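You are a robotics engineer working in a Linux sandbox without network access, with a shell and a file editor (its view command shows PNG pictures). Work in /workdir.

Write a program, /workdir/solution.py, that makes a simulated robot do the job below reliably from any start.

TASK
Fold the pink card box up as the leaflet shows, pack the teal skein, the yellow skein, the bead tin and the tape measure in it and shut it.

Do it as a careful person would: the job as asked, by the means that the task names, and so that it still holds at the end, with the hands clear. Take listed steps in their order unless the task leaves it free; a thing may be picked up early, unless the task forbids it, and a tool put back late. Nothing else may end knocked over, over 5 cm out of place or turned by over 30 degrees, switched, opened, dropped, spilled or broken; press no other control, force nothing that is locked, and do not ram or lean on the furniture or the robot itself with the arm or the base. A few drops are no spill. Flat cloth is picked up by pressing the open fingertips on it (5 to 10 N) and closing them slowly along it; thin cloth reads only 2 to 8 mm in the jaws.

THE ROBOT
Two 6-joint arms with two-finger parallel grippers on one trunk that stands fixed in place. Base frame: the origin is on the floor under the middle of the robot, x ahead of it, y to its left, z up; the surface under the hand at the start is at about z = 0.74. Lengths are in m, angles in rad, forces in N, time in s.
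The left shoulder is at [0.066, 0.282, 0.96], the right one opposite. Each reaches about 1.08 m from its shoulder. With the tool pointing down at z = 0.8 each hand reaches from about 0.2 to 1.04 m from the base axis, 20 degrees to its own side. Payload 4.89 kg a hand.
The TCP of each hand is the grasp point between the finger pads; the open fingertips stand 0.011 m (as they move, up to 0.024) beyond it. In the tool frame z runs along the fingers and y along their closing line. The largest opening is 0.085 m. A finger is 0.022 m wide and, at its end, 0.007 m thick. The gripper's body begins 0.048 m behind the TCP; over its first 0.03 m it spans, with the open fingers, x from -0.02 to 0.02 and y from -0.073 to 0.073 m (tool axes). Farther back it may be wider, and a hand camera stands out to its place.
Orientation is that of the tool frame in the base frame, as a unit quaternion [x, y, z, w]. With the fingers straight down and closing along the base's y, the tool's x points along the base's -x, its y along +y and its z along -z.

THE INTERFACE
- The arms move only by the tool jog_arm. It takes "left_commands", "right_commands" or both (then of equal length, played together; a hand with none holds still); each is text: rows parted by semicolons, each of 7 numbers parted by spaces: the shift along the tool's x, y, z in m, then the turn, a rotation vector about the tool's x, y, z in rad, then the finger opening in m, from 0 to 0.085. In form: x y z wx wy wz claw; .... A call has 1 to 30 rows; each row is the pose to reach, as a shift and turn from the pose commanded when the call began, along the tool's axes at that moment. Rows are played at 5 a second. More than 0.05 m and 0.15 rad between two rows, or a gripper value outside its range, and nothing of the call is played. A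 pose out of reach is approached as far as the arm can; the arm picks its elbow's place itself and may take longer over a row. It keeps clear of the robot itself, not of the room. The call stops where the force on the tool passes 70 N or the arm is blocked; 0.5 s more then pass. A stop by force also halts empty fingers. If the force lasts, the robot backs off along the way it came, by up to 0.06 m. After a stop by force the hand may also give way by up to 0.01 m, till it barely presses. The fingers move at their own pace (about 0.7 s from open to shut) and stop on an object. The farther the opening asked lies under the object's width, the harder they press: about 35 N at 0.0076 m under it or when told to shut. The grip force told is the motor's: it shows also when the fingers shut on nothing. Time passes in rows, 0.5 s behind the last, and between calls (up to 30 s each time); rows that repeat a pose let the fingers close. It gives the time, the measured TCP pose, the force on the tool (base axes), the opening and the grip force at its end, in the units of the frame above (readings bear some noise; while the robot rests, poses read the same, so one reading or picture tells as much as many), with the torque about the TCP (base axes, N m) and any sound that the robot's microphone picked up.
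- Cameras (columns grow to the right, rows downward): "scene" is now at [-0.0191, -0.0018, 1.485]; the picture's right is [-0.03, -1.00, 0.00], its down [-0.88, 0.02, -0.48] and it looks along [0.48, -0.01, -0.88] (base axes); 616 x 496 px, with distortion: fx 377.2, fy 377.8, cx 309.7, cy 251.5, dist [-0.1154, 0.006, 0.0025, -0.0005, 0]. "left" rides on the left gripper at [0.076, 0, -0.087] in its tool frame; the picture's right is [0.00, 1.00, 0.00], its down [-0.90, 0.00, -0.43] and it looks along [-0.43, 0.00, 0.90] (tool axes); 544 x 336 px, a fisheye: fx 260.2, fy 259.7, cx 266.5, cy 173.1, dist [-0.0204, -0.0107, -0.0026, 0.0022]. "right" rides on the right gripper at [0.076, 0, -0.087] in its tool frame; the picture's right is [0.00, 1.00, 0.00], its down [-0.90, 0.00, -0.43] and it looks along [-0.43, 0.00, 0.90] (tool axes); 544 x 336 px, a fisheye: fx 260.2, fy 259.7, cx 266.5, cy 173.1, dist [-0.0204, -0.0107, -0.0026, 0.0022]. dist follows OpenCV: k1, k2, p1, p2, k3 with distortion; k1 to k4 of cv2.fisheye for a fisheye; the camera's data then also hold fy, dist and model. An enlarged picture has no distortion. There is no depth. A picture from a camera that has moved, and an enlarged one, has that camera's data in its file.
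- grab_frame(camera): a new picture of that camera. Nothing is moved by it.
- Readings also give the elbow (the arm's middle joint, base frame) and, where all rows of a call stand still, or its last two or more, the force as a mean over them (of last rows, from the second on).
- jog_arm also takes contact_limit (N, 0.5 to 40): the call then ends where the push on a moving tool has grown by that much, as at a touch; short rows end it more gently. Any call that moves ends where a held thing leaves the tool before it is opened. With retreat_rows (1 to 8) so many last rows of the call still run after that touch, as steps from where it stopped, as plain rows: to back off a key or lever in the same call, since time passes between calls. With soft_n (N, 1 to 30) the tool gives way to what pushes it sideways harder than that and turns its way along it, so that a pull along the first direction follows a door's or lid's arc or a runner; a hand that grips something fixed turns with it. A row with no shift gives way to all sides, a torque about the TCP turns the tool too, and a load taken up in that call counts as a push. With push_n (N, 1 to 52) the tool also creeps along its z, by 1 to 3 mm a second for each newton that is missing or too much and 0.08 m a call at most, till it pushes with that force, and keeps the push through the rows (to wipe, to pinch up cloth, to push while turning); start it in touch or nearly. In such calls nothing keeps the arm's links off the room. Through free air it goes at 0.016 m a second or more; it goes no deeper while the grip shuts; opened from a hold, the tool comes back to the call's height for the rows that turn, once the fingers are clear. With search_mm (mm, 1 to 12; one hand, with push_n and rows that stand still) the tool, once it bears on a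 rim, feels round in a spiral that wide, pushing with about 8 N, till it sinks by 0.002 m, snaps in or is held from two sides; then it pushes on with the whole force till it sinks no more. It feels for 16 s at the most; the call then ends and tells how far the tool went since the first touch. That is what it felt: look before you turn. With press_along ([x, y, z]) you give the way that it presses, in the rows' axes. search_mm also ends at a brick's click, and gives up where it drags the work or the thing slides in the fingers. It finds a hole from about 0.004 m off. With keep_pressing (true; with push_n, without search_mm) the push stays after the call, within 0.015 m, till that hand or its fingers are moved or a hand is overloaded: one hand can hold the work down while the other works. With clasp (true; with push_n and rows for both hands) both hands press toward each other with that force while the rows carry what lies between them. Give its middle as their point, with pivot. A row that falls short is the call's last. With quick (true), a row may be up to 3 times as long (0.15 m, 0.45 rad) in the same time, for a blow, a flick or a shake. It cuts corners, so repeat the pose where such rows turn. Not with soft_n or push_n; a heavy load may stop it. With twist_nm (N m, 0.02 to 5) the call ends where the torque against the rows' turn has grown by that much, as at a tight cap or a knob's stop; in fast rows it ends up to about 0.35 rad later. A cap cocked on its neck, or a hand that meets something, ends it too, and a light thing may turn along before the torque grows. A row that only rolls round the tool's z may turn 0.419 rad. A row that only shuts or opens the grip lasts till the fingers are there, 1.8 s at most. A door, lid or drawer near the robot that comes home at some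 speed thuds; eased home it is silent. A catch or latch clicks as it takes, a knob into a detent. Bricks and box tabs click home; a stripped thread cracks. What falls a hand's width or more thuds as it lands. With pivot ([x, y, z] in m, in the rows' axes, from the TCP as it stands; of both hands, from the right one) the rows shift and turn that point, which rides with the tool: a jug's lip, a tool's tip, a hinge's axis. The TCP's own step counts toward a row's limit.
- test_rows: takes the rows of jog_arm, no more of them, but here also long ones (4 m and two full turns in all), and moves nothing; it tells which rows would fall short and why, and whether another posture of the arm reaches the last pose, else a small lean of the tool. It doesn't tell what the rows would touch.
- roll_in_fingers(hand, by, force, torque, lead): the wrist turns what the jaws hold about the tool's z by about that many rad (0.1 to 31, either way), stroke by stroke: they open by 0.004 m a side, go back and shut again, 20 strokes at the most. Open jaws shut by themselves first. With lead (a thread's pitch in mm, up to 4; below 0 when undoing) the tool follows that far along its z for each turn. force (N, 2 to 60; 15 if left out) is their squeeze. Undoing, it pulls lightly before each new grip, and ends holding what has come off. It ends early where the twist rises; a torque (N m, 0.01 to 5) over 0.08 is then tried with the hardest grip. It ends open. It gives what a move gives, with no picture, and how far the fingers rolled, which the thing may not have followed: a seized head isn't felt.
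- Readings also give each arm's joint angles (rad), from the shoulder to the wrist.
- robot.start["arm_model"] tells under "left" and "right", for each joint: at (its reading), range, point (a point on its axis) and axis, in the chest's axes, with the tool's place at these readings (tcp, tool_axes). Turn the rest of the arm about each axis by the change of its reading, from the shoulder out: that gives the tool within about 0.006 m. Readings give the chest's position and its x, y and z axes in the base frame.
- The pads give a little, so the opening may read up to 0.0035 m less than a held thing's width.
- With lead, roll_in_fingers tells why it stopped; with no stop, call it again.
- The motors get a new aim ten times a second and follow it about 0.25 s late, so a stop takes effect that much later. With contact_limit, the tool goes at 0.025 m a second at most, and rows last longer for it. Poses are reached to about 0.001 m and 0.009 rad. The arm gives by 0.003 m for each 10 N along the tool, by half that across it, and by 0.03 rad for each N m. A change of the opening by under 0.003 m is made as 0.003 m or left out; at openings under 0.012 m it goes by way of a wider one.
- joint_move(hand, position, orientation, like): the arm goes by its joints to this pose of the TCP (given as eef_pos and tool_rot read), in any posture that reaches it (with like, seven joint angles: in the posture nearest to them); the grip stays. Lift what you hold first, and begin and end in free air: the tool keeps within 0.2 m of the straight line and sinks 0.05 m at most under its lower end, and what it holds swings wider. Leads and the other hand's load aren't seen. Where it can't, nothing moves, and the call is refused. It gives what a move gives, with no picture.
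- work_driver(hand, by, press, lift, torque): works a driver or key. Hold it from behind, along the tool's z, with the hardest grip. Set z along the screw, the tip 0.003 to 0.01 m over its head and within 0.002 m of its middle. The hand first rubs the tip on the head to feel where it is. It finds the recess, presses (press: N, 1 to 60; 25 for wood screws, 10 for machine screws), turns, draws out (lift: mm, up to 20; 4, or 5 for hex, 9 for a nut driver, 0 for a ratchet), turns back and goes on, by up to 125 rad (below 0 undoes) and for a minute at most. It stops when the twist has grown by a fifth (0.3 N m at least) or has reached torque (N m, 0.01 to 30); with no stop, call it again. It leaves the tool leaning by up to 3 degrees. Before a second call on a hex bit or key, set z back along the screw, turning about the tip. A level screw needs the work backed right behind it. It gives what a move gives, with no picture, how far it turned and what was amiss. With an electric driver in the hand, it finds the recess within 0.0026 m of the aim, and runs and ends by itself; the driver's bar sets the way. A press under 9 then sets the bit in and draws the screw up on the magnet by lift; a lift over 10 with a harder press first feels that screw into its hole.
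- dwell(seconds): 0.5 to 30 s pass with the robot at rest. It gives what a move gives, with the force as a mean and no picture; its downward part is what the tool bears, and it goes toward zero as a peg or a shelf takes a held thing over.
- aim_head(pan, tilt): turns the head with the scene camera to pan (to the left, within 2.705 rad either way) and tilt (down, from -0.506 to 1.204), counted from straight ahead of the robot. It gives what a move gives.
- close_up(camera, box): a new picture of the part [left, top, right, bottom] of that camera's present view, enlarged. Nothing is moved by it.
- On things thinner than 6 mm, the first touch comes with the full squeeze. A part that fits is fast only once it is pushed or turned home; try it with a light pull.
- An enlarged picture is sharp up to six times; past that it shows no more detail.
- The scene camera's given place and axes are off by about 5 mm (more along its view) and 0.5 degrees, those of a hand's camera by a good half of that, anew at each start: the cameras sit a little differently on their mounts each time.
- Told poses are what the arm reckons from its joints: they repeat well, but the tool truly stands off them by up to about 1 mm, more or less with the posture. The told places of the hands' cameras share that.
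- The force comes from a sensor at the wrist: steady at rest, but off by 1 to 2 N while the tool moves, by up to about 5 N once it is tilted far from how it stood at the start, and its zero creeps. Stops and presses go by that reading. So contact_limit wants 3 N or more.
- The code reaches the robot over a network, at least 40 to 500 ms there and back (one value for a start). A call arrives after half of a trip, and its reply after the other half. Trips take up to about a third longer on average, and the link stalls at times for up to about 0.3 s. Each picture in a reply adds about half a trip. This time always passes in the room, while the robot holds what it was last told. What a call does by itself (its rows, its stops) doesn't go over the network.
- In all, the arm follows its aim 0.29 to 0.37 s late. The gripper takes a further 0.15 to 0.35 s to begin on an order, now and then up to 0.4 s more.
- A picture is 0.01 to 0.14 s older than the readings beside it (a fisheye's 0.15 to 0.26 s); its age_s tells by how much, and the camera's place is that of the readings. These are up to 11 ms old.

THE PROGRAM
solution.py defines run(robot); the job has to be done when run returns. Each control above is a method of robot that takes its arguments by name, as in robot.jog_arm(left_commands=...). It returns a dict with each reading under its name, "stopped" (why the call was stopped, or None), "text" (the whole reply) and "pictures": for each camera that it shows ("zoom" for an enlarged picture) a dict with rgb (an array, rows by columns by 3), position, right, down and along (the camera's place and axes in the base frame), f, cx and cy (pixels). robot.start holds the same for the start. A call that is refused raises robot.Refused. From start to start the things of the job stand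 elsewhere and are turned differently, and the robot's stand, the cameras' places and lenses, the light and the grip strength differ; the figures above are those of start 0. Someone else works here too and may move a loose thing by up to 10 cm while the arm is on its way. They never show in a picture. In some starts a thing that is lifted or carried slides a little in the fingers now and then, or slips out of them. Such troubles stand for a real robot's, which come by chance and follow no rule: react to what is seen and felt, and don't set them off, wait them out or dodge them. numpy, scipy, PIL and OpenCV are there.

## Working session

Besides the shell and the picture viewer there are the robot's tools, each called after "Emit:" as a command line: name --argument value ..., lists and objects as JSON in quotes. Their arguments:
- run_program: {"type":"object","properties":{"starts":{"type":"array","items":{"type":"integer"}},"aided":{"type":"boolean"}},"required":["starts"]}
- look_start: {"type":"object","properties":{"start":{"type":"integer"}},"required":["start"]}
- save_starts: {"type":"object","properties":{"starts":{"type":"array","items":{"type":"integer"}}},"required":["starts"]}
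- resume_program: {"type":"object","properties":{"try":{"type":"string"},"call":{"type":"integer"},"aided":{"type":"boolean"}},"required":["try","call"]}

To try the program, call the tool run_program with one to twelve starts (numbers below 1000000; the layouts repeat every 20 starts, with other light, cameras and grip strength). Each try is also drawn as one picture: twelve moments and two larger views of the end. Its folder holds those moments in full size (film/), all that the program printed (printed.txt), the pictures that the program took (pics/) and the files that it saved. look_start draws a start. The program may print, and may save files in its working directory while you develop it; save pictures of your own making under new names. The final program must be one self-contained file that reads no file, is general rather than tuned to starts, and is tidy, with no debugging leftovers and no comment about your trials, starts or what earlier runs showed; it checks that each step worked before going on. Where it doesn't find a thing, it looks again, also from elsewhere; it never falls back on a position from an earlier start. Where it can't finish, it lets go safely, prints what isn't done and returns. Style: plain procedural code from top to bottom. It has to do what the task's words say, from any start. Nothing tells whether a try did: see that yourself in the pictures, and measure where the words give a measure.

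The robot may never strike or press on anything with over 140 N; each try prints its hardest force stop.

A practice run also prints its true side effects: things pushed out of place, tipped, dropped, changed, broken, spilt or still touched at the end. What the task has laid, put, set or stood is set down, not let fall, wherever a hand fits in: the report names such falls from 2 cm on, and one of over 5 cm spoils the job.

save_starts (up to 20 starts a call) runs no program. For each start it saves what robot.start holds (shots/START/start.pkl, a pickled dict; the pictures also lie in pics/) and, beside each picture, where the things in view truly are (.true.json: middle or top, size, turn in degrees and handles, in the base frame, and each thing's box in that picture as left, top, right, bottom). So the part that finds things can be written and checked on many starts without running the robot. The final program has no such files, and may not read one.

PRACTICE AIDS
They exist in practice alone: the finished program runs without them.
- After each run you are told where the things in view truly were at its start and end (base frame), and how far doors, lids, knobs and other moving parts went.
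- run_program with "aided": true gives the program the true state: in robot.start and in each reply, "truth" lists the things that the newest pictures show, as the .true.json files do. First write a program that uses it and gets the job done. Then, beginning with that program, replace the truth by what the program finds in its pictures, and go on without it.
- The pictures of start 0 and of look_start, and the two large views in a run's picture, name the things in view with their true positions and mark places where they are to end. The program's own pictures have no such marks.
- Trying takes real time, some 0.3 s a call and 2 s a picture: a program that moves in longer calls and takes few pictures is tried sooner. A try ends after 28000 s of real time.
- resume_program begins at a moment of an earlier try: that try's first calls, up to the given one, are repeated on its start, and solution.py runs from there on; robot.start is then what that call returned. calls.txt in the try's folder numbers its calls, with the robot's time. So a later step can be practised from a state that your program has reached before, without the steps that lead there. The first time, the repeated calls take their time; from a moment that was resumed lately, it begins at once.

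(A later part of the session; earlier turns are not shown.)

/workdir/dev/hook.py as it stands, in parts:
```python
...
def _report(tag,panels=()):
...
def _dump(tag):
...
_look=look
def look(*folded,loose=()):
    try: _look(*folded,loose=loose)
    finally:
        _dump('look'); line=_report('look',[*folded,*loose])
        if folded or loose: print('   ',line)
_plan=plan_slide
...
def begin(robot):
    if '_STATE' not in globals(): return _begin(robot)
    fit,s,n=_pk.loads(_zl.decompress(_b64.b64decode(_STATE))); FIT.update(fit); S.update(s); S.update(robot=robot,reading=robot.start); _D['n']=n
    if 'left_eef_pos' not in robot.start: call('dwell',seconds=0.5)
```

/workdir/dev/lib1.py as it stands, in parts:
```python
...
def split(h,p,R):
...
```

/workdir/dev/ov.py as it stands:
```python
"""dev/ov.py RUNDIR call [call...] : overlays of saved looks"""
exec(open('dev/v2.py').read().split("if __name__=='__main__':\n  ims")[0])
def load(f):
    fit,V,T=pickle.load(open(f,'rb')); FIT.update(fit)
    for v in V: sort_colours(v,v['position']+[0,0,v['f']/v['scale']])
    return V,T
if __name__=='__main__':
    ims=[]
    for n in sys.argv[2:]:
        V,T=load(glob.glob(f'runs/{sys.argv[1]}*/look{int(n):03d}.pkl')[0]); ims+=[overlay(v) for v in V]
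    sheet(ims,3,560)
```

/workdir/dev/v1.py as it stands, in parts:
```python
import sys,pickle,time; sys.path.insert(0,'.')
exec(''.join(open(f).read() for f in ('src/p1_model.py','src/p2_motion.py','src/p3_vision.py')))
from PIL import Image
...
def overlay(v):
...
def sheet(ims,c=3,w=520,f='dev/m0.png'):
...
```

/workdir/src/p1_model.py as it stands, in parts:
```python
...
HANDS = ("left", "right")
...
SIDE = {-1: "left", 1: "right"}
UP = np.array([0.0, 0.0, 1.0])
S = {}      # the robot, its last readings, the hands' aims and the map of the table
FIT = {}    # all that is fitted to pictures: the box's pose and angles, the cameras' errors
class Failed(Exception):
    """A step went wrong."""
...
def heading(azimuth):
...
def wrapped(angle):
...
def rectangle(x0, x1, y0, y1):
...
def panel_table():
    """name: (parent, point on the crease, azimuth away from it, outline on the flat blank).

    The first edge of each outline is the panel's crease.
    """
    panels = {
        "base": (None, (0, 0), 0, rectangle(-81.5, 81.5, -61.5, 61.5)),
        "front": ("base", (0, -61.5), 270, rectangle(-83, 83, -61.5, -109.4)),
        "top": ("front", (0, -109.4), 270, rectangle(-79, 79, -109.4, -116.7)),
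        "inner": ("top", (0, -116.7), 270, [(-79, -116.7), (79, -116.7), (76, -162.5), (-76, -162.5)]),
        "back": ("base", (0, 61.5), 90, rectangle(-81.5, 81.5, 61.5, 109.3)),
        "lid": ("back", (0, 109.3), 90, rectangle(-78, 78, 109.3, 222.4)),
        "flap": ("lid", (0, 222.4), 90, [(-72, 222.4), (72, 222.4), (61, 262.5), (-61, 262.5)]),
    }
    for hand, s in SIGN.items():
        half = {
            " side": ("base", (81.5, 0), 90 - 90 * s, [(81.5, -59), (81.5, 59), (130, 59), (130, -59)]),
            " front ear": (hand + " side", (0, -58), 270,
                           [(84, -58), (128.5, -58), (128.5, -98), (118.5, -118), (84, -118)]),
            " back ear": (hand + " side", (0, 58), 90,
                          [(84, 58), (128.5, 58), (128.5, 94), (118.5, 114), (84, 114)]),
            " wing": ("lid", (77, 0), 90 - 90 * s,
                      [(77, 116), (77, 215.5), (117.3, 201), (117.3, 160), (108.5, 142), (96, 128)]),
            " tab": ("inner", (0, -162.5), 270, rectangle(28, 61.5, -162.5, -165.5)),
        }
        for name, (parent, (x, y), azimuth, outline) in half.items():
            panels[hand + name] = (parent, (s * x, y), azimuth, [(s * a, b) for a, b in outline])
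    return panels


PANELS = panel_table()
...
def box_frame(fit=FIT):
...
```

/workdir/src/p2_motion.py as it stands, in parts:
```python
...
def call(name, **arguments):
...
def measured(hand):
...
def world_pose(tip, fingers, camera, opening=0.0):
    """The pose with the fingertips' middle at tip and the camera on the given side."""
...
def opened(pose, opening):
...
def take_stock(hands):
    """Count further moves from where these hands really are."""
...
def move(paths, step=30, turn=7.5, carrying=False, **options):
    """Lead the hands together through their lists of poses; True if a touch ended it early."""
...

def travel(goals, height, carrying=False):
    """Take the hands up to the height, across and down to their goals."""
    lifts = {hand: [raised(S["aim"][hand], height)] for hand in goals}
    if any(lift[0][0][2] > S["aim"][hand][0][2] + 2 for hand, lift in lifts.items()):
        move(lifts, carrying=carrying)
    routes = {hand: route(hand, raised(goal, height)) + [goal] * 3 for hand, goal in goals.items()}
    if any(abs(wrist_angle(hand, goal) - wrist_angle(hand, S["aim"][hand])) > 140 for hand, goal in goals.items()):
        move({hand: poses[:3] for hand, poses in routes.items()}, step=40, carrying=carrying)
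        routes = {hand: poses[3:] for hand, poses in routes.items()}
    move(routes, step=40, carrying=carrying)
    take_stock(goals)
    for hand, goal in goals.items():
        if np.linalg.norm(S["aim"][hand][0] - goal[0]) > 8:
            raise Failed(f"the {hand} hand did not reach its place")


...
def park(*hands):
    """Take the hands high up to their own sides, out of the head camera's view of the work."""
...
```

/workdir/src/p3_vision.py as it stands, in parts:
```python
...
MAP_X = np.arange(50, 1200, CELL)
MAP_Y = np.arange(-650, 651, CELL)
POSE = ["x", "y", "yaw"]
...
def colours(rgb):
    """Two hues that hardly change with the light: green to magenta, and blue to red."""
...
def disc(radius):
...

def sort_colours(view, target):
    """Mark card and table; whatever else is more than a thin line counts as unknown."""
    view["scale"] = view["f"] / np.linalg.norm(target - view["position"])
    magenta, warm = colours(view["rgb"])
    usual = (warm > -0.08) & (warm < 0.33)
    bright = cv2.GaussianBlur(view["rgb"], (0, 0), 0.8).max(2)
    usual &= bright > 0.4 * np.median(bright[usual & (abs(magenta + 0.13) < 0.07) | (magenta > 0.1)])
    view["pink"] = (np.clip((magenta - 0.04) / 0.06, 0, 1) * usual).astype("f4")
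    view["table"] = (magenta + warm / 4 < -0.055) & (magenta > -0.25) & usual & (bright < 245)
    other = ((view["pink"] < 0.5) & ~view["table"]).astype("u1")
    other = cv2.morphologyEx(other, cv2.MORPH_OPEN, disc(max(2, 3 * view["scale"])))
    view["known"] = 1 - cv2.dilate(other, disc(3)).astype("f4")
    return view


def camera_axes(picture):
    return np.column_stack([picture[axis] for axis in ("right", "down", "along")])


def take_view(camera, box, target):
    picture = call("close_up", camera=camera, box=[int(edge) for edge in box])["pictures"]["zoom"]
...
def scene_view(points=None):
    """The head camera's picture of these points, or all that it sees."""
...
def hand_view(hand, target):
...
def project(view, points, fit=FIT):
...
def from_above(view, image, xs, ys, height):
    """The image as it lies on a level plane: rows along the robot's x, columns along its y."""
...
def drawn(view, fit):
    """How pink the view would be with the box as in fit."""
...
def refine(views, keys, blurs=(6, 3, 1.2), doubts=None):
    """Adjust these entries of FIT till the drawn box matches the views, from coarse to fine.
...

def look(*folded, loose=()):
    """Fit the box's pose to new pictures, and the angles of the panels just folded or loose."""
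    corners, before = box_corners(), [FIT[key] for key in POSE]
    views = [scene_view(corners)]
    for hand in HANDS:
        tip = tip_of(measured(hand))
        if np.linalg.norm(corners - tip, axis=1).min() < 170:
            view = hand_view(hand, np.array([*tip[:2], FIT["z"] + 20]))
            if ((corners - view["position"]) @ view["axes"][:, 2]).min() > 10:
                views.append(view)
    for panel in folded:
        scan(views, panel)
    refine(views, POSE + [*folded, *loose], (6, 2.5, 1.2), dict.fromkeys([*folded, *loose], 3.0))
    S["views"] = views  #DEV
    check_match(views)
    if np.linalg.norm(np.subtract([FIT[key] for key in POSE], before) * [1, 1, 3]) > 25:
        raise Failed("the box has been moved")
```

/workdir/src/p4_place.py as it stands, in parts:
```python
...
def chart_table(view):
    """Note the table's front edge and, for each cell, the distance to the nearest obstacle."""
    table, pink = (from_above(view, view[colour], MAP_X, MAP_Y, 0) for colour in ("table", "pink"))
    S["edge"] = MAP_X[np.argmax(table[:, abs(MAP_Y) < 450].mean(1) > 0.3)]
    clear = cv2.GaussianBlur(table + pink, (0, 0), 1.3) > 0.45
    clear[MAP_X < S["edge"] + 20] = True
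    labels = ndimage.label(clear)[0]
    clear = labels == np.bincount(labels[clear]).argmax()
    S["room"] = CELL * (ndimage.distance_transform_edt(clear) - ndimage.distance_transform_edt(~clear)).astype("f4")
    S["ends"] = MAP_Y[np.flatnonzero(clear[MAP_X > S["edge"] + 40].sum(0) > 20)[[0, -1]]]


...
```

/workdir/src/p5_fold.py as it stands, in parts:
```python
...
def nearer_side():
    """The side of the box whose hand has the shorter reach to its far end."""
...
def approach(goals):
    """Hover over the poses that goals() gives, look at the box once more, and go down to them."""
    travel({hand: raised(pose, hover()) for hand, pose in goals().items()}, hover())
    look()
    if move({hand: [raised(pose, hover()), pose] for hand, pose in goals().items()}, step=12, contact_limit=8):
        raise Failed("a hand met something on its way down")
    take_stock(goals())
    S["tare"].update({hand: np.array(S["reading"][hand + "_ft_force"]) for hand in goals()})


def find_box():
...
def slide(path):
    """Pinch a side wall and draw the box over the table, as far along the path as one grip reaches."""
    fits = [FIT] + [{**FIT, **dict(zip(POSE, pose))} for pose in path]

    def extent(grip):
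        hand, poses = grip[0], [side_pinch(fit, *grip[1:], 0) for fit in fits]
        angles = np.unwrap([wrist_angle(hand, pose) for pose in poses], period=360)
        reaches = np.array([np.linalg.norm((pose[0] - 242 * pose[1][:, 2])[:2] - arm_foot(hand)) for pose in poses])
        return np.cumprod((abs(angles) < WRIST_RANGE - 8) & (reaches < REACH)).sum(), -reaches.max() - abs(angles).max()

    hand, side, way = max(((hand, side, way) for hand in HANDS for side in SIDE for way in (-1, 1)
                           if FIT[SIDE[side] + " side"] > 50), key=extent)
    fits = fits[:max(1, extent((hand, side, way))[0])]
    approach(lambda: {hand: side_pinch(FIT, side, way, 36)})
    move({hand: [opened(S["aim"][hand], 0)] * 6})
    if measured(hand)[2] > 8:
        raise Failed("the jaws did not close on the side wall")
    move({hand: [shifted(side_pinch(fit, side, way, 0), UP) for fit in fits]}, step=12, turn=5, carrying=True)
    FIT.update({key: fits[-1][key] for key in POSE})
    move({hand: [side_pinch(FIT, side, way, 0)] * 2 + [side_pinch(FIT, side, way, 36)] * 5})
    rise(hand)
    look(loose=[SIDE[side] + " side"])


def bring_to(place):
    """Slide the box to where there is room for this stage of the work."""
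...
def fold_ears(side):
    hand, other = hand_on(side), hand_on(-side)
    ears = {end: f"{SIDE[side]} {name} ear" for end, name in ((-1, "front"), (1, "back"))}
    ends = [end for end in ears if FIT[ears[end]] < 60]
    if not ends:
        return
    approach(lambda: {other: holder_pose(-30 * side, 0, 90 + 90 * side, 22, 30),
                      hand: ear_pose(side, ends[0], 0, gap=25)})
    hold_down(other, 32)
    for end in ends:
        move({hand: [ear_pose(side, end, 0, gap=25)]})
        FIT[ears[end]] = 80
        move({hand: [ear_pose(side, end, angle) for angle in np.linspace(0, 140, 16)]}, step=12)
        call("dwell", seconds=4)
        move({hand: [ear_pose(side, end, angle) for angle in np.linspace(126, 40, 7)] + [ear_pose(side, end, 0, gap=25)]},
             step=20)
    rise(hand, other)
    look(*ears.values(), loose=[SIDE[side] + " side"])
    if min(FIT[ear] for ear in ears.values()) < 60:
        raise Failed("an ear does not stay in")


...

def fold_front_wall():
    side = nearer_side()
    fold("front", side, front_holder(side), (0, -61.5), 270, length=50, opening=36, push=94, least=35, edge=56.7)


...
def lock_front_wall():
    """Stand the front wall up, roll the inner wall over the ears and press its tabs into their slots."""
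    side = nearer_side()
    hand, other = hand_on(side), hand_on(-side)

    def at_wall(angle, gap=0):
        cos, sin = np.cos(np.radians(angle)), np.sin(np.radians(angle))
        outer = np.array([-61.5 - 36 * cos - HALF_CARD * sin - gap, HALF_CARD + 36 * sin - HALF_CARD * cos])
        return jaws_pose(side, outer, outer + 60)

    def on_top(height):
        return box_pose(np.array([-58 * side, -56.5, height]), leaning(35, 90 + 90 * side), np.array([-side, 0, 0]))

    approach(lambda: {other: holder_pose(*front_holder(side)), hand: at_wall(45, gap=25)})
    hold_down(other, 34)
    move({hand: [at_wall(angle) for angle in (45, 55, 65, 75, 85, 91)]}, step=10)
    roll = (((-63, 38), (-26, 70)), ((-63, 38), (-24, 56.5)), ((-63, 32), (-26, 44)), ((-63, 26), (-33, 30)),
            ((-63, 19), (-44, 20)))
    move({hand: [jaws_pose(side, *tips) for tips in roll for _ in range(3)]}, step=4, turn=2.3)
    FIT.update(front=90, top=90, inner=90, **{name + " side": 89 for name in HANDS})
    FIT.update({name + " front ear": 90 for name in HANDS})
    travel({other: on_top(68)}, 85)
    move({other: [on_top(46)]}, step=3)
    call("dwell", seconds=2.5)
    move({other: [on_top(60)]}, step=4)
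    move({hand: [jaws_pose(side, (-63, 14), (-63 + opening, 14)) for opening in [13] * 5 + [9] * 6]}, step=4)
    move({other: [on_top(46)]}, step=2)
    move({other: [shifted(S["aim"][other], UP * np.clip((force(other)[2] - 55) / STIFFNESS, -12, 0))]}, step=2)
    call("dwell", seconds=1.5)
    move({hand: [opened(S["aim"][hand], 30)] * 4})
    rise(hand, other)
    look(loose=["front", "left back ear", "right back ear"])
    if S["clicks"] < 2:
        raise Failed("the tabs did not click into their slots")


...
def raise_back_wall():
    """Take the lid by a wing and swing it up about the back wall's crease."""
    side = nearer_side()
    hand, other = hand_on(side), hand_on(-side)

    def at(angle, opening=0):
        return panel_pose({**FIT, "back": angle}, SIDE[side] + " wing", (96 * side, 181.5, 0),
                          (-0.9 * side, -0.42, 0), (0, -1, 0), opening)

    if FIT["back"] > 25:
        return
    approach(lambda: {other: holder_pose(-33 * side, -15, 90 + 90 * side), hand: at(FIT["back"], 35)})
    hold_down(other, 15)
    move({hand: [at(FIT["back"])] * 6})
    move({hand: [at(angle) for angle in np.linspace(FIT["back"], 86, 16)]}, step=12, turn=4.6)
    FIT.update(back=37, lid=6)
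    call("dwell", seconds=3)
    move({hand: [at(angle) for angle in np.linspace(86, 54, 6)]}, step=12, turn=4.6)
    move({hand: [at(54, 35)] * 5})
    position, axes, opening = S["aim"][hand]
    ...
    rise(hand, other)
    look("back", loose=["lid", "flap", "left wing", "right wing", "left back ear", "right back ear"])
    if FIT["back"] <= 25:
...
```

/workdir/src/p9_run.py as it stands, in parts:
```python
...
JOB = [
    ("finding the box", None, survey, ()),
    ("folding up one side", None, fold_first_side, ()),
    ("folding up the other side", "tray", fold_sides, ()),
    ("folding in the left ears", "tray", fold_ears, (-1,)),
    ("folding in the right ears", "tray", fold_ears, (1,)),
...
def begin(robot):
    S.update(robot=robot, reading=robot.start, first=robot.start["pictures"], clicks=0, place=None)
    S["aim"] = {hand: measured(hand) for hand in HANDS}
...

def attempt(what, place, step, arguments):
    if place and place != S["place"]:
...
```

View /workdir/dev/m0.png

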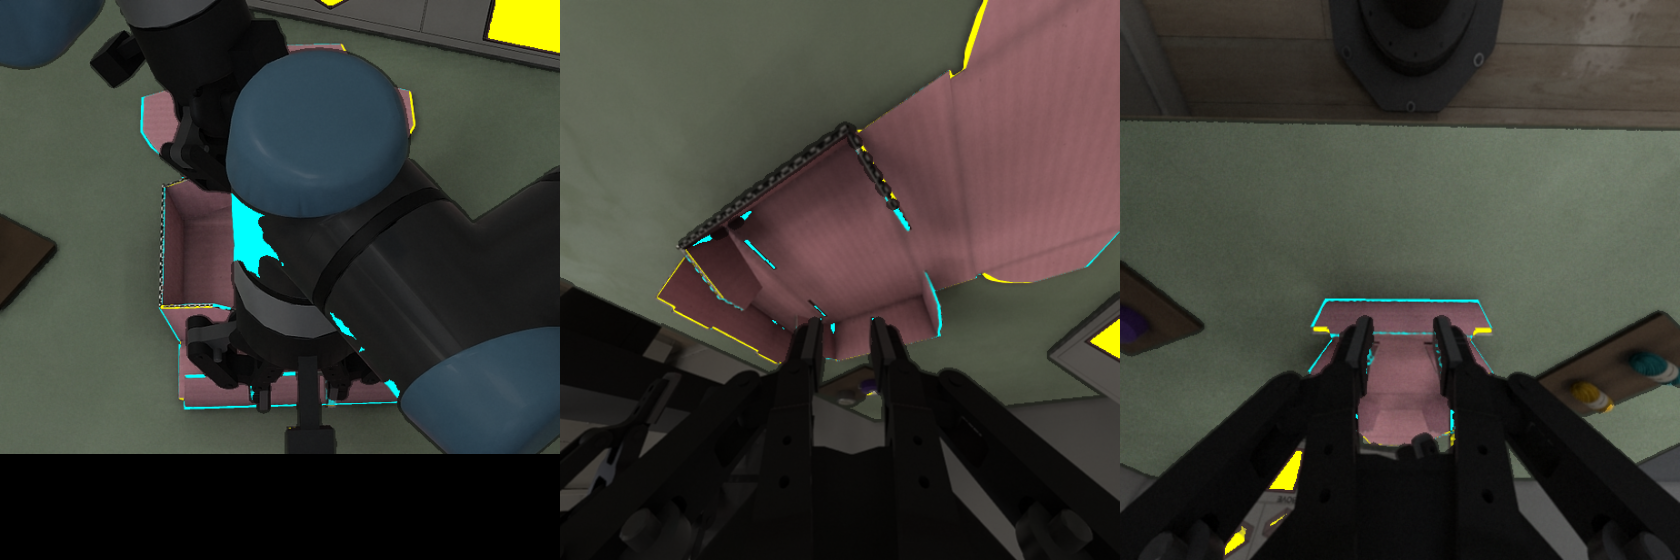

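```bash
cd /workdir; ls runs/039_start8/pics | head -20; python3 - <<'E'
p='src/p1_model.py'; s=open(p).read()
s=s.replace("rectangle(-79, 79, -109.4, -116.7)","rectangle(-83, 83, -109.4, -116.7)"); open(p,'w').write(s)
p='src/p3_vision.py'; s=open(p).read()
a=s.index('def sort_colours'); b=s.index('def camera_axes')
s=s[:a]+'''def sort_colours(view, target):
    """Mark card and table; whatever else is more than a thin line counts as unknown."""
    view["scale"] = view["f"] / np.linalg.norm(target - view["position"])
    magenta, warm = colours(view["rgb"])
    bright = cv2.GaussianBlur(view["rgb"], (0, 0), 0.8).max(2)
    usual = (warm > -0.08) & (warm < 0.33)
    green = usual & (magenta + warm / 4 < -0.055) & (magenta > -0.25) & (bright < 245)
    pink = np.clip((magenta - 0.04) / 0.06, 0, 1) * usual
    view["plain"] = green | (pink > 0.5)
    # The dark hands and arms take on the colours round them, but much dimmer.
    typical = np.median(bright[green]) if green.any() else 100
    view["table"] = green & (bright > 0.55 * typical)
    view["pink"] = (pink * (bright > 0.5 * typical)).astype("f4")
    other = ((view["pink"] < 0.5) & ~view["table"]).astype("u1")
    other = cv2.morphologyEx(other, cv2.MORPH_OPEN, disc(max(2, 3 * view["scale"])))
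    view["known"] = 1 - cv2.dilate(other, disc(3)).astype("f4")
    return view


'''+s[b:]
s=s.replace('''def look(*folded, loose=()):
    """Fit the box's pose to new pictures, and the angles of the panels just folded or loose."""''','''def look(*folded):
    """Fit the box to new pictures; the panels just folded may stand at any angle."""''')
s=s.replace('''    refine(views, POSE + [*folded, *loose], (6, 2.5, 1.2), dict.fromkeys([*folded, *loose], 3.0))
''','''    loose = [panel for panel in PANELS if (panel in folded or FIT[panel] > 3) and panel not in S["locked"]]
    refine(views, POSE + loose, (6, 2.5, 1.2), dict.fromkeys(loose, 1.0))
''')
open(p,'w').write(s)
p='src/p4_place.py'; s=open(p).read()
a=s.index('    table, pink = (from_above'); b=s.index('    S["room"] =')
s=s[:a]+'''    table, plain = (from_above(view, view[kind], MAP_X, MAP_Y, 0) for kind in ("table", "plain"))
    S["edge"] = MAP_X[np.argmax((table[:, abs(MAP_Y) < 450].mean(1) > 0.25))]
    plain[MAP_X < S["edge"] + 20] = 1
    blocked = cv2.morphologyEx((cv2.GaussianBlur(plain, (0, 0), 0.8) < 0.4).astype("u1"), cv2.MORPH_OPEN, disc(2))
    labels = ndimage.label(blocked == 0)[0]
    clear = labels == np.bincount(labels[blocked == 0]).argmax()
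'''+s[b:]
s=s.replace("np.argmax((table[:, abs(MAP_Y) < 450].mean(1) > 0.25))","np.argmax(table[:, abs(MAP_Y) < 450].mean(1) > 0.25)")
open(p,'w').write(s)
p='src/p2_motion.py'; s=open(p).read()
s=s.replace('''    take_stock(goals)
    for hand, goal in goals.items():
        if np.linalg.norm(S["aim"][hand][0] - goal[0]) > 8:
            raise Failed(f"the {hand} hand did not reach its place")
''','''    check_arrival(goals)
''').replace('''def travel(''','''def check_arrival(goals):
    take_stock(goals)
    for hand, goal in goals.items():
        if np.linalg.norm(S["aim"][hand][0] - goal[0]) > 8:
            raise Failed(f"the {hand} hand did not reach its place")


def travel(''')
open(p,'w').write(s)
p='src/p5_fold.py'; s=open(p).read()
s=s.replace("    take_stock(goals())\n","    check_arrival(goals())\n")
import re
s=s.replace('look(loose=[SIDE[side] + " side"])','look()').replace(', loose=[SIDE[side] + " side"])',')').replace('look(loose=["front", "left back ear", "right back ear"])','look()')
s=s.replace(''', loose=["lid", "flap", "left wing", "right wing", "left back ear", "right back ear"])''',')')
s=s.replace('''def fold_front_wall():
    side = nearer_side()''','''def fold_front_wall():
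    side = -nearer_side()''').replace('''into their slots."""
    side = nearer_side()''','''into their slots."""
    side = -nearer_side()''')
s=s.replace('''    FIT.update(front=90, top=90, inner=90, **{name + " side": 89 for name in HANDS})
    FIT.update({name + " front ear": 90 for name in HANDS})
''','''    S["locked"] = ["front", "top", "inner", "left side", "right side", "left front ear", "right front ear"]
    FIT.update(dict.fromkeys(S["locked"], 89.7))
''')
open(p,'w').write(s)
p='src/p9_run.py'; s=open(p).read()
s=s.replace("place=None)","place=None, locked=[])"); open(p,'w').write(s)
p='dev/hook.py'; s=open(p).read()
s=s.replace('''def look(*folded,loose=()):
    try: _look(*folded,loose=loose)
    finally:
        _dump('look'); line=_report('look',[*folded,*loose])
        if folded or loose: print('   ',line)''','''def look(*folded):
    try: _look(*folded)
    finally:
        _dump('look'); _report('look',[p for p in PANELS if FIT[p]>3 or p in folded])
        if folded: print('   ',_report('   ',folded))''')
s=s.replace("S.update(s); S.update(robot","S.setdefault('locked',[]); S.update(s); S.update(robot")
open(p,'w').write(s)
E
python3 dev/v2.py | cut -c1-200
cat > dev/v4.py <<'E'
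"""refit saved looks offline with the present code"""
exec(open('dev/ov.py').read().split("if __name__=='__main__':\n    ims")[0])
N={'front':'front wall','top':'wall top','inner':'inner wall','back':'back wall','flap':'lid flap','left wing':'left lid wing','right wing':'right lid wing'}
def refit(f):
    V,T=load(f); t=time.time()
    locked=["front", "top", "inner", "left side", "right side", "left front ear", "right front ear"] if FIT['top']>60 else []
    loose=[p for p in PANELS if FIT[p]>3 and p not in locked]
    refine(V,POSE+loose,(6,2.5,1.2),dict.fromkeys(loose,1.0)); b=T['pink card box']
    bare=[cv2.erode(((drawn(v,FIT)>0.5)&v['table']).astype('u1'),disc(3*v['scale'])).sum()/v['scale']**2 for v in V]
    print(f[5:],np.round([FIT['x']-1000*b['centre'][0],FIT['y']-1000*b['centre'][1],wrapped(FIT['yaw']-b['yaw'])],1),' '.join(f"{FIT[p]:.0f}/{T.get(N.get(p,p),{}).get('now',-1):.0f}" for p in loose),np.round(bare),round(time.time()-t,1))
    return V
if __name__=='__main__':
    for f in sorted(glob.glob(f'runs/{sys.argv[1]}*/look{sys.argv[2] if sys.argv[2:] else "*"}.pkl')): V=refit(f)
    sheet([overlay(v) for v in V],3,560)
E
python3 dev/v4.py 039
```

```text
000_left.json
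000_left.png
000_right.json
000_right.png
000_scene.json
000_scene.png
002_zoom.json
002_zoom.png
009_zoom.json
009_zoom.png
012_zoom.json
012_zoom.png
015_zoom.json
015_zoom.png
019_zoom.json
019_zoom.png
021_zoom.json
021_zoom.png
024_zoom.json
024_zoom.png
0 e195 ends[-610  650] pose [403  37 -85] sides [-16  95] | tray n9 [410 -30 -90] [ 20  16  16 -21] | lid n8 [360   0 -90] [ 25  21  21 -16] | shut n4 [400   0 -90] [ 25 100 100 -15] 3.3
1 e195 ends[-590  650] pose [366  45 -70] sides [107  55] | tray n12 [420  10 -85] [ 25  25  60 -30] | lid n6 [380   0 -90] [ 29  25  25 -16] | shut n0   2.3
2 e510 ends[-650  630] pose [725 -11 -79] sides [48 66] | tray n9 [720 -70 -95] [ 10  45  45 -15] | lid n19 [550 -80 -90] [  10   50   50 -140] | shut n10 [ 590 -140  -90] [ 12  25  86 -20] 3.4
3 e205 ends[-650  630] pose [ 365  -23 -104] sides [-5 35] | tray n10 [430 -20 -90] [ 15  22  22 -40] | lid n6 [390   0 -90] [ 29  32  32 -11] | shut n0   3.2
4 e295 ends[-650  580] pose [ 496  -88 -114] sides [21 66] | tray n8 [ 520 -100  -90] [ 28  45  54 -50] | lid n0   | shut n0   2.6
5 e305 ends[-575  650] pose [441  72 113] sides [ 69 116] | tray n73 [510   0 -90] [   5    5   20 -570] | lid n7 [440   0 -90] [ 30   5   5 -35] | shut n0   4.6
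6 e305 ends[-595  650] pose [533  65 -97] sides [32 26] | tray n0   | lid n8 [500  20 -90] [25 25 25 -5] | shut n0   4.1
7 e345 ends[-635  650] pose [ 600   65 -132] sides [ 85 138] | tray n19 [560   0 -90] [  20   18   18 -110] | lid n7 [490   0 -90] [ 31  20  20 -31] | shut n0   4.6
8 e300 ends[-650  565] pose [576 -74  74] sides [38 66] | tray n68 [520 -20 -90] [  25   25   79 -610] | lid n0   | shut n0   4.1
9 e250 ends[-590  650] pose [ 435   75 -102] sides [17  8] | tray n7 [470  80 -85] [ 14  18  30 -18] | lid n14 [410  10 -90] [ 30  18  18 -14] | shut n0   4.7
10 e495 ends[-650  610] pose [694   4 -83] sides [33 82] | tray n10 [710 -60 -95] [14 14 36  0] | lid n23 [ 560 -130  -90] [  21   14   14 -134] | shut n0   4.0
11 e355 ends[-650  580] pose [ 578 -109 -114] sides [50 82] | tray n11 [570 -80 -90] [ 20  20  25 -50] | lid n11 [510 -30 -90] [ 27  20  20 -25] | shut n0   2.3
12 e195 ends[-585  650] pose [353  93 -74] sides [38 82] | tray n14 [420  50 -90] [ 25  35  35 -40] | lid n0   | shut n0   3.8
13 e250 ends[-650  605] pose [472 -76 -76] sides [23 53] | tray n4 [480 -80 -90] [ 25  50  50 -10] | lid n0   | shut n0   2.7
14 e250 ends[-585  650] pose [528 110 128] sides [111  11] | tray n49 [470   0 270] [  25   21   29 -510] | lid n3 [440   0 270] [ 25  40  40 -10] | shut n0   3.1
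15 e495 ends[-565  650] pose [743  73 -59] sides [ -6 138] | tray n13 [700  40 -90] [ 10  25  25 -70] | lid n20 [550  90 -90] [  16   25   54 -142] | shut n3 [570 100 -90] [15 40 50 -5] 3.8
16 e195 ends[-650  585] pose [465 -68 -19] sides [183  70] | tray n26 [420 -40 -90] [  25   15   15 -230] | lid n9 [370   0 -90] [ 25  25  25 -25] | shut n3 [400   0 -90] [25 90 91 -5] 3.5
17 e200 ends[-650  610] pose [ 362  -62 -125] sides [84 92] | tray n17 [410 -10 -90] [ 15   5   5 -90] | lid n6 [360   0 -90] [ 30  25  25 -25] | shut n4 [400   0 -90] [ 25  95  96 -15] 4.6
18 e255 ends[-585  650] pose [ 469   93 -114] sides [ 1 40] | tray n9 [490  70 -90] [ 25  40  40 -50] | lid n11 [450   0 -90] [30 30 40 -5] | shut n0   3.2
19 e200 ends[-590  650] pose [426  20 -75] sides [12 40] | tray n5 [420   0 -85] [ 25  10  10 -10] | lid n5 [380   0 -90] [ 25  27  27 -20] | shut n0   3.0
039_start15/look021.pkl [-0.5 -1.1 -0.1]  [0. 0. 0. 0. 0. 0. 0.] 1.3
039_start15/look025.pkl [-0.6 -0.4 -0.2]  [0. 0. 0.] 0.6
039_start15/look040.pkl [-0.6 -0.1 -0.2] 76/78 [0. 0. 0.] 0.7
039_start15/look045.pkl [-0.9 -1.3 -0.1] 76/78 [0. 0.] 0.5
039_start15/look052.pkl [-0.6 -0.2 -0.6] 74/76 [0. 0.] 0.4
039_start15/look056.pkl [-0.4 -0.3 -0.5] 75/76 [0. 0. 0.] 0.4
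039_start15/look071.pkl [-0.5 -0.4 -0.7] 78/79 75/76 [0. 0. 0.] 0.5
039_start15/look075.pkl [-0.7 -0.5 -0.7] 78/79 75/76 [0. 0. 0.] 0.5
039_start15/look091.pkl [-1.  -0.3 -0.6] 75/75 80/81 79/80 75/76 [0. 0. 0.] 0.6
039_start15/look095.pkl [-0.7  0.  -0.7] 75/75 79/81 78/80 74/76 [0. 0. 0.] 0.6
039_start15/look111.pkl [ 0.1 -0.4 -0.7] 74/75 79/81 79/80 74/75 80/80 80/81 [0. 0. 0.] 0.7
039_start15/look115.pkl [ 0.1 -1.4 -0.7] 75/75 80/81 79/80 75/75 78/80 80/81 [0. 0. 0.] 0.7
039_start15/look130.pkl [ 0.2 -0.7  0.1] 85/82 75/75 80/81 80/80 73/75 79/80 81/81 [0. 0. 0.] 0.7
039_start15/look134.pkl [ 1.2 -0.6 -0. ] 86/82 74/75 80/81 78/80 74/75 79/80 81/81 [0. 0.] 0.5
039_start8/look021.pkl [0.5 0.4 1. ]  [0. 0. 0. 0. 0. 0. 0.] 0.7
039_start8/look025.pkl [0.7 0.2 1. ]  [0. 0. 0.] 0.3
039_start8/look040.pkl [ 1.  -0.3  0.1] 77/78 [0. 0. 0.] 0.4
039_start8/look045.pkl [ 1.6 -1.1 -0.2] 79/78 [0. 0.] 0.4
039_start8/look054.pkl [ 0.3 -0.4  0.4] 75/76 [0. 0.] 0.5
039_start8/look058.pkl [ 0.5 -0.3  0.4] 76/76 [0. 0. 0.] 0.7
039_start8/look073.pkl [-0.   0.1  0.5] 77/78 76/76 [0. 0. 0.] 0.8
039_start8/look077.pkl [-0.1  0.1  0.4] 77/78 76/76 [0. 0. 0.] 0.8
039_start8/look093.pkl [ 0.3 -0.2  0.4] 75/75 79/80 80/81 76/76 [0. 0. 0.] 0.9
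039_start8/look097.pkl [-0.5  0.5  0.5] 75/75 80/80 81/81 75/76 [0. 0. 0.] 1.0
039_start8/look113.pkl [-0.4  0.1  0.4] 75/75 80/80 81/81 74/76 80/80 79/80 [0. 0. 0.] 1.3
039_start8/look117.pkl [-0.3  0.9  0.7] 76/75 81/80 79/81 74/76 80/80 80/80 [18.  0.  0.] 1.2
039_start8/look132.pkl [0.8 1.1 1.1] 83/83 76/75 79/80 81/81 75/76 80/80 81/80 [163.   0.   0.] 1.3
```

```bash
cd /workdir; cat > dev/v5.py <<'E'
exec(open('dev/v4.py').read().split("if __name__=='__main__':\n    for f")[0])
V,T=load('runs/039_start8/look132.pkl'); v=V[0]
bare=cv2.erode(((drawn(v,FIT)>0.5)&v['table']).astype('u1'),disc(2))>0
m,w=colours(v['rgb']); print(np.median(v['rgb'][bare],0),np.median(m[bare]),np.median(w[bare]),np.median(v['rgb'][v['table']],0),np.median(m[v['table']]),np.median(w[v['table']]),np.percentile(v['rgb'][v['table']][:,1],[1,5,20,50,80]))
sheet([np.clip(v['rgb']*2.,0,255).astype('u1'),overlay(v)],2,700)
E
python3 dev/v5.py
```

```text
[57. 61. 56.] -0.07337475 0.005333185 [83. 92. 77.] -0.13633084 0.035390854 [56. 65. 81. 92. 99.]
```

View /workdir/dev/m0.png

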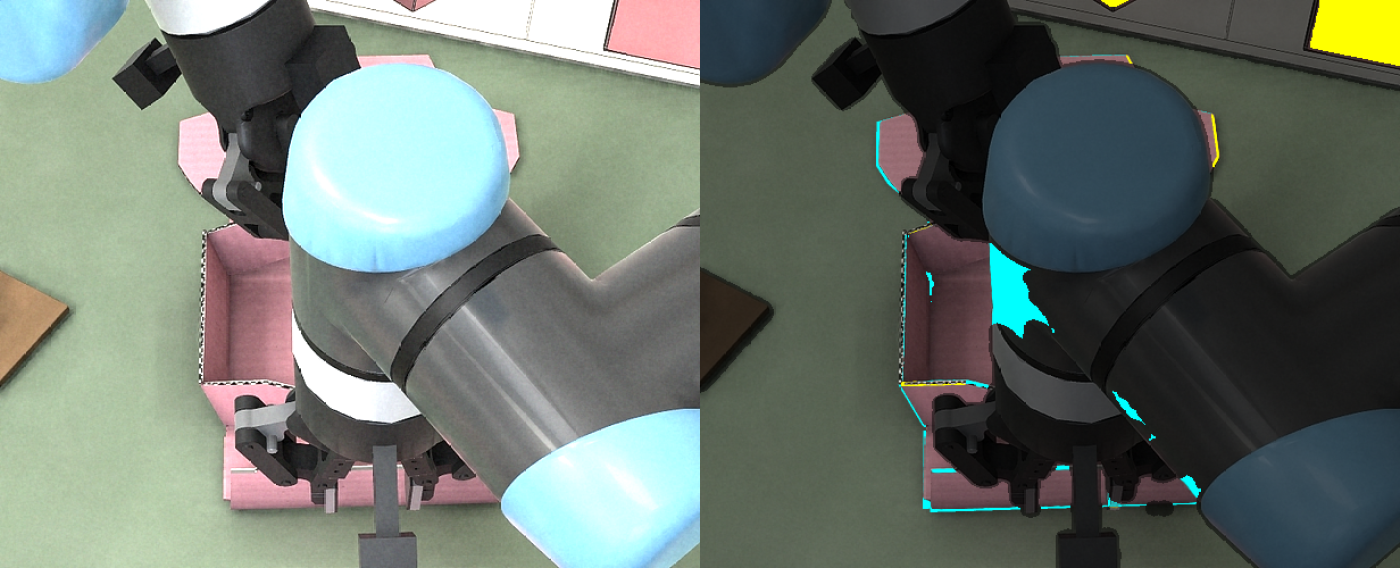

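```bash
cd /workdir; python3 - <<'E'
p='src/p3_vision.py'; s=open(p).read()
s=s.replace('''    # The dark hands and arms take on the colours round them, but much dimmer.
    typical = np.median(bright[green]) if green.any() else 100
    view["table"] = green & (bright > 0.55 * typical)
    view["pink"] = (pink * (bright > 0.5 * typical)).astype("f4")
''','''    # The hands and arms reflect the colours round them, but dimmer and paler.
    level, tint = (np.median(image[green]) if green.any() else 0 for image in (bright, magenta))
    view["table"] = green & (bright > 0.5 * level) & (magenta < 0.72 * tint)
    view["pink"] = (pink * (bright > 0.45 * level)).astype("f4")
''')
open(p,'w').write(s)
E
python3 dev/v4.py 039 | cut -c10-
```

```text
15/look021.pkl [-0.5 -1.1 -0.1]  [0. 0. 0. 0. 0. 0. 0.] 1.2
15/look025.pkl [-0.5 -0.4 -0.2]  [0. 0. 0.] 0.4
15/look040.pkl [-0.6 -0.1 -0.2] 76/78 [0. 0. 0.] 0.5
15/look045.pkl [-0.9 -1.3 -0.1] 76/78 [0. 0.] 0.3
15/look052.pkl [-0.6 -0.2 -0.6] 74/76 [0. 0.] 0.2
15/look056.pkl [-0.5 -0.3 -0.6] 75/76 [0. 0. 0.] 0.4
15/look071.pkl [-0.6 -0.5 -0.7] 78/79 75/76 [0. 0. 0.] 0.8
15/look075.pkl [-0.7 -0.6 -0.7] 78/79 76/76 [0. 0. 0.] 0.8
15/look091.pkl [-1.  -0.3 -0.6] 75/75 80/81 79/80 75/76 [0. 0. 0.] 1.1
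15/look095.pkl [-0.7  0.  -0.7] 75/75 79/81 78/80 74/76 [0. 0. 0.] 1.1
15/look111.pkl [ 0.1 -0.4 -0.7] 75/75 79/81 79/80 74/75 80/80 80/81 [0. 0. 0.] 1.3
15/look115.pkl [-0.1 -1.6 -0.8] 75/75 80/81 79/80 74/75 79/80 80/81 [0. 0. 0.] 1.3
15/look130.pkl [ 0.  -0.8  0. ] 86/82 75/75 80/81 79/80 73/75 79/80 80/81 [0. 0. 0.] 1.4
15/look134.pkl [ 1.2 -0.6 -0. ] 86/82 74/75 80/81 78/80 74/75 79/80 79/81 [0. 0.] 0.9
8/look021.pkl [0.5 0.4 1. ]  [0. 0. 0. 0. 0. 0. 0.] 1.3
8/look025.pkl [0.8 0.2 1. ]  [0. 0. 0.] 0.6
8/look040.pkl [ 1.  -0.3  0.1] 77/78 [0. 0. 0.] 0.7
8/look045.pkl [ 1.6 -1.1 -0.2] 77/78 [0. 0.] 0.5
8/look054.pkl [ 0.3 -0.4  0.4] 74/76 [0. 0.] 0.5
8/look058.pkl [ 0.4 -0.3  0.4] 76/76 [0. 0. 0.] 0.7
8/look073.pkl [-0.1  0.   0.5] 77/78 76/76 [0. 0. 0.] 0.8
8/look077.pkl [-0.1  0.   0.4] 77/78 76/76 [0. 0. 0.] 0.8
8/look093.pkl [ 0.3 -0.3  0.4] 75/75 79/80 80/81 76/76 [0. 0. 0.] 1.1
8/look097.pkl [-0.5  0.5  0.5] 75/75 81/80 81/81 75/76 [0. 0. 0.] 1.1
8/look113.pkl [-0.4  0.1  0.4] 75/75 80/80 81/81 74/76 80/80 79/80 [0. 0. 0.] 1.3
8/look117.pkl [-0.3  0.9  0.7] 76/75 81/80 80/81 74/76 80/80 80/80 [0. 0. 0.] 1.3
8/look132.pkl [0.8 1.2 1.1] 83/83 76/75 79/80 81/81 76/76 80/80 81/80 [0. 0. 0.] 1.4
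```

View /workdir/dev/m0.png

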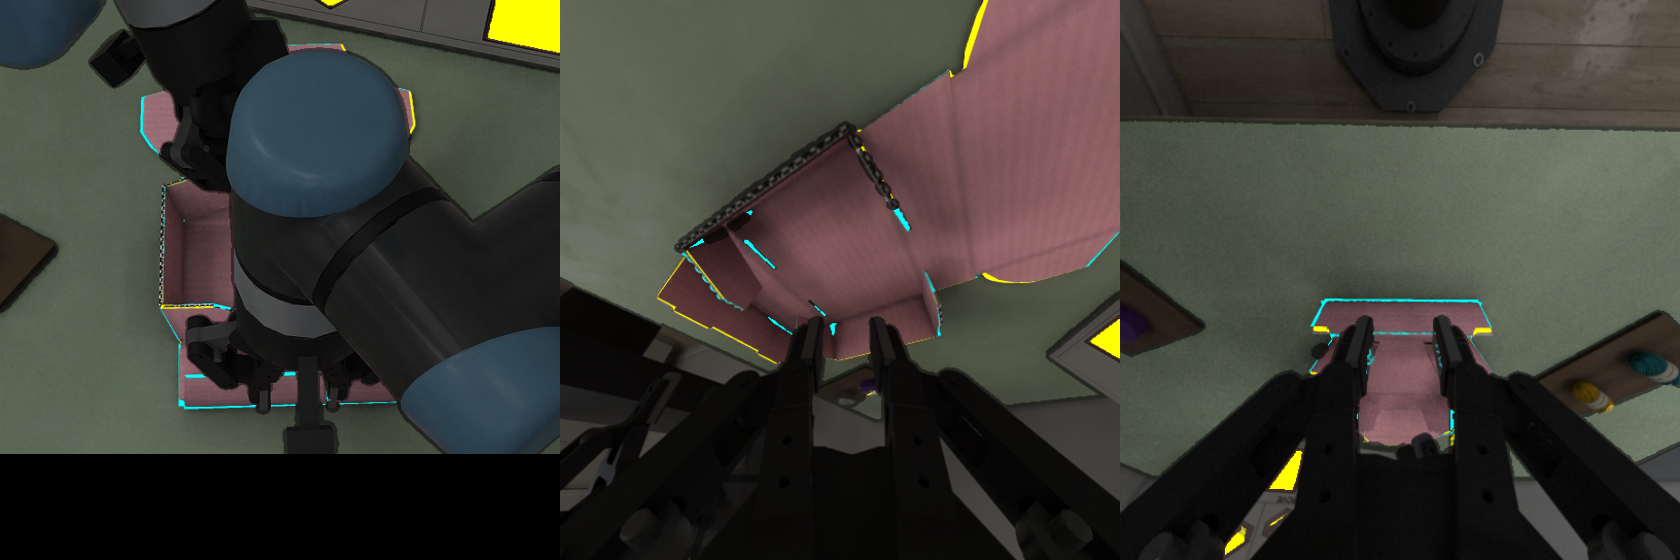

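```bash
cd /workdir; cat > dev/v6.py <<'E'
exec(open('dev/v4.py').read().split("if __name__=='__main__':\n    for f")[0])
V,T=load('runs/039_start15/look021.pkl'); k=4.0
X=np.arange(-140,140,1/k); Y=np.arange(275,-175,-1/k); o,B=box_frame()
P=o+np.stack(np.broadcast_arrays(X[None],Y[:,None],3.),-1)@B.T
acc=0;wt=0
for v in V[:6]:
    uv=project(v,P).astype('f4'); w=cv2.remap(v['known'],uv,None,1)*(v['f']/np.linalg.norm(P-v['position'],axis=-1))**4
    acc=acc+cv2.remap(v['rgb'],uv,None,1)*w[...,None]; wt=wt+w
im=np.clip(acc/(wt[...,None]+1e-9),0,255).astype('u1').copy()
for n,(_,_,_,ol) in PANELS.items():
    q=np.array(ol,float); cv2.polylines(im,[np.round(np.c_[(q[:,0]+140)*k,(275-q[:,1])*k]).astype('i4')],True,(0,0,255),1)
Image.fromarray(np.hstack([im[:900,560:],im[900:,560:],im[900:,:560]])).save('dev/m0.png')
E
python3 dev/v6.py
```

```text
(no output)
```

View /workdir/dev/m0.png

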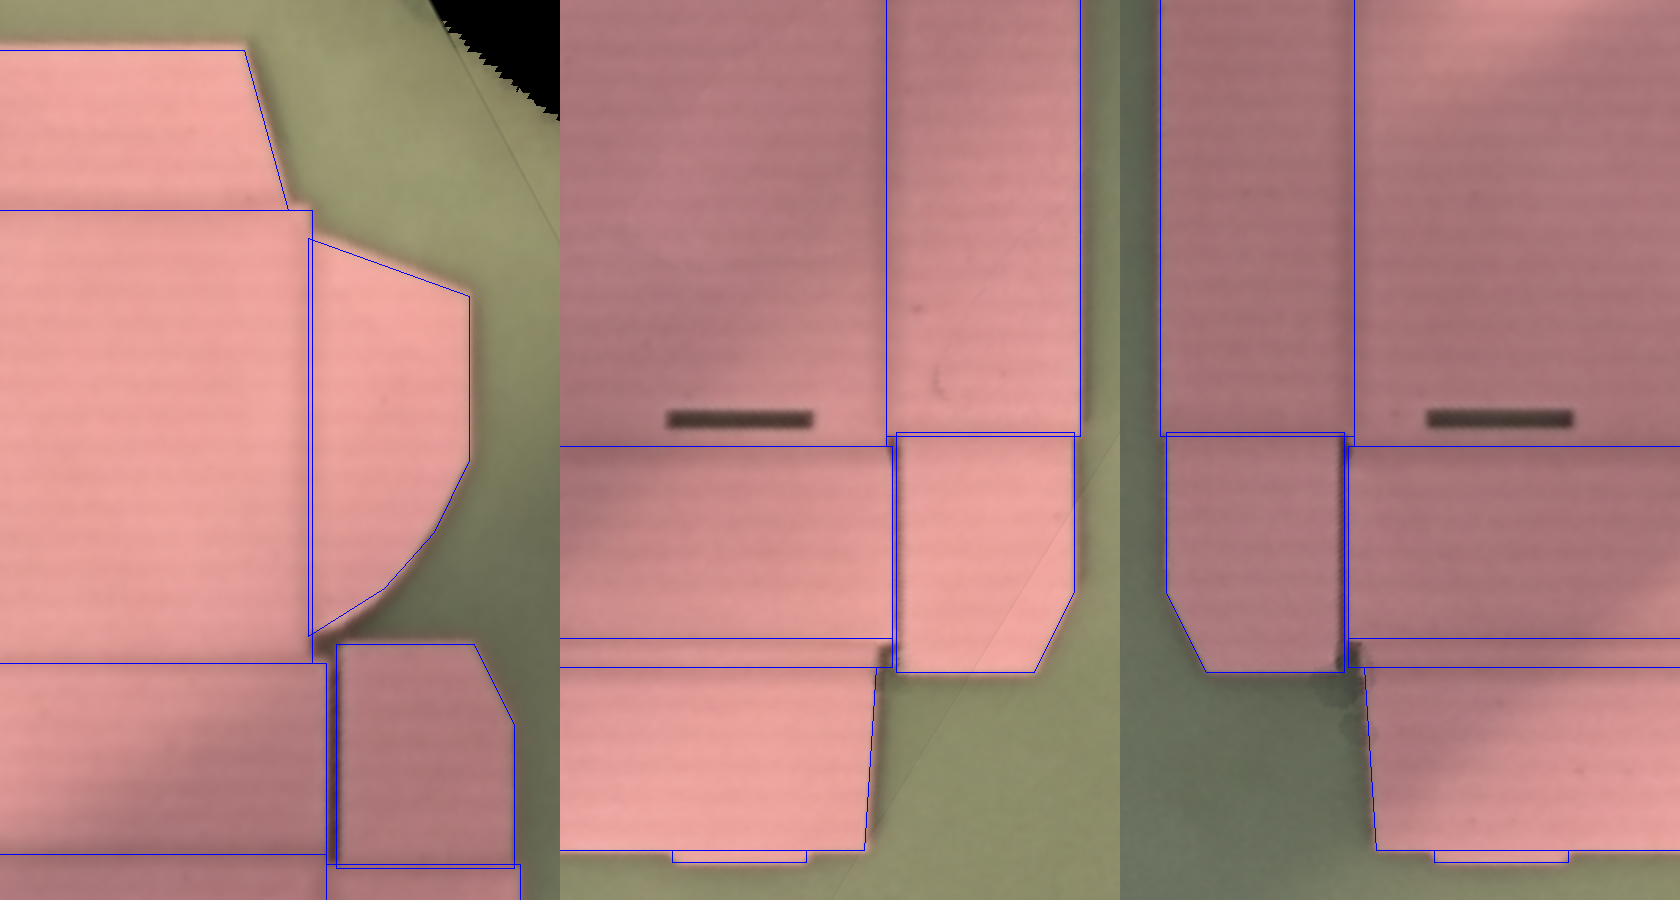

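```bash
cd /workdir; python3 - <<'E'
p='src/p1_model.py'; s=open(p).read()
s=s.replace("rectangle(-83, 83, -109.4, -116.7)","rectangle(-79, 79, -109.4, -116.7)").replace("(96, 128)","(97, 127.5)"); open(p,'w').write(s)
p='src/p9_run.py'; s=open(p).read()
a=s.index('def attempt(')
s=s[:a]+'''def let_go():
    """Open the fingers a little, draw them back and park the hands."""
    take_stock(HANDS)
    S["aim"] = {hand: measured(hand) for hand in HANDS}
    loose = {hand: opened(pose, min(85, pose[2] + 12)) for hand, pose in S["aim"].items()}
    move({hand: [pose] * 4 + [(pose[0] - 30 * pose[1][:, 2], *pose[1:])] for hand, pose in loose.items()}, step=10)
    park(*HANDS)


def attempt(what, place, step, arguments):
    """Do one step of the job, with a new look at everything after each failure; True if it got done."""
    for failures in range(4):
        try:
            if failures:
                S["place"] = None
                let_go()
                find_box()
            if place and place != S["place"]:
                bring_to(place)
                S["place"] = place
            step(*arguments)
            return True
        except (Failed, S["robot"].Refused) as trouble:
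            print(f"While {what}: {trouble}")
    return False


def run(robot):
    begin(robot)
    for done, job in enumerate(JOB):
        if not attempt(*job):
            print("Not done:", "; ".join(what for what, *_ in JOB[done:]))
            break
    let_go()
'''
open(p,'w').write(s)
E
cat > dev/t3.py <<'E'
_run=run
def run(robot):
    _run(robot)
    out=[]
    def keep(v,name): out.append((name,{k:v[k] for k in('camera','rgb','f','centre','position','axes','mount','scale')}))
    keep(scene_view(),'all'); r=call('grab_frame',camera='scene'); T=[t for t in r['truth'] if t['name'] in('skein','bead tin','tape measure')]
    for t in T:
        c=1000*np.array(t['centre']); h='left' if c[1]>0 else 'right'
        keep(scene_view(c+np.array([[130,130,0],[-130,-130,0],[130,-130,0],[-130,130,0]])),t)
        travel({h:world_pose(c+[0,0,70],-UP,heading(180),75)},170); keep(hand_view(h,c),t); park(h)
    _pk.dump((dict(FIT),out),open('items.pkl','wb'))
E
dev/mk t3
```

```text
(no output)
```

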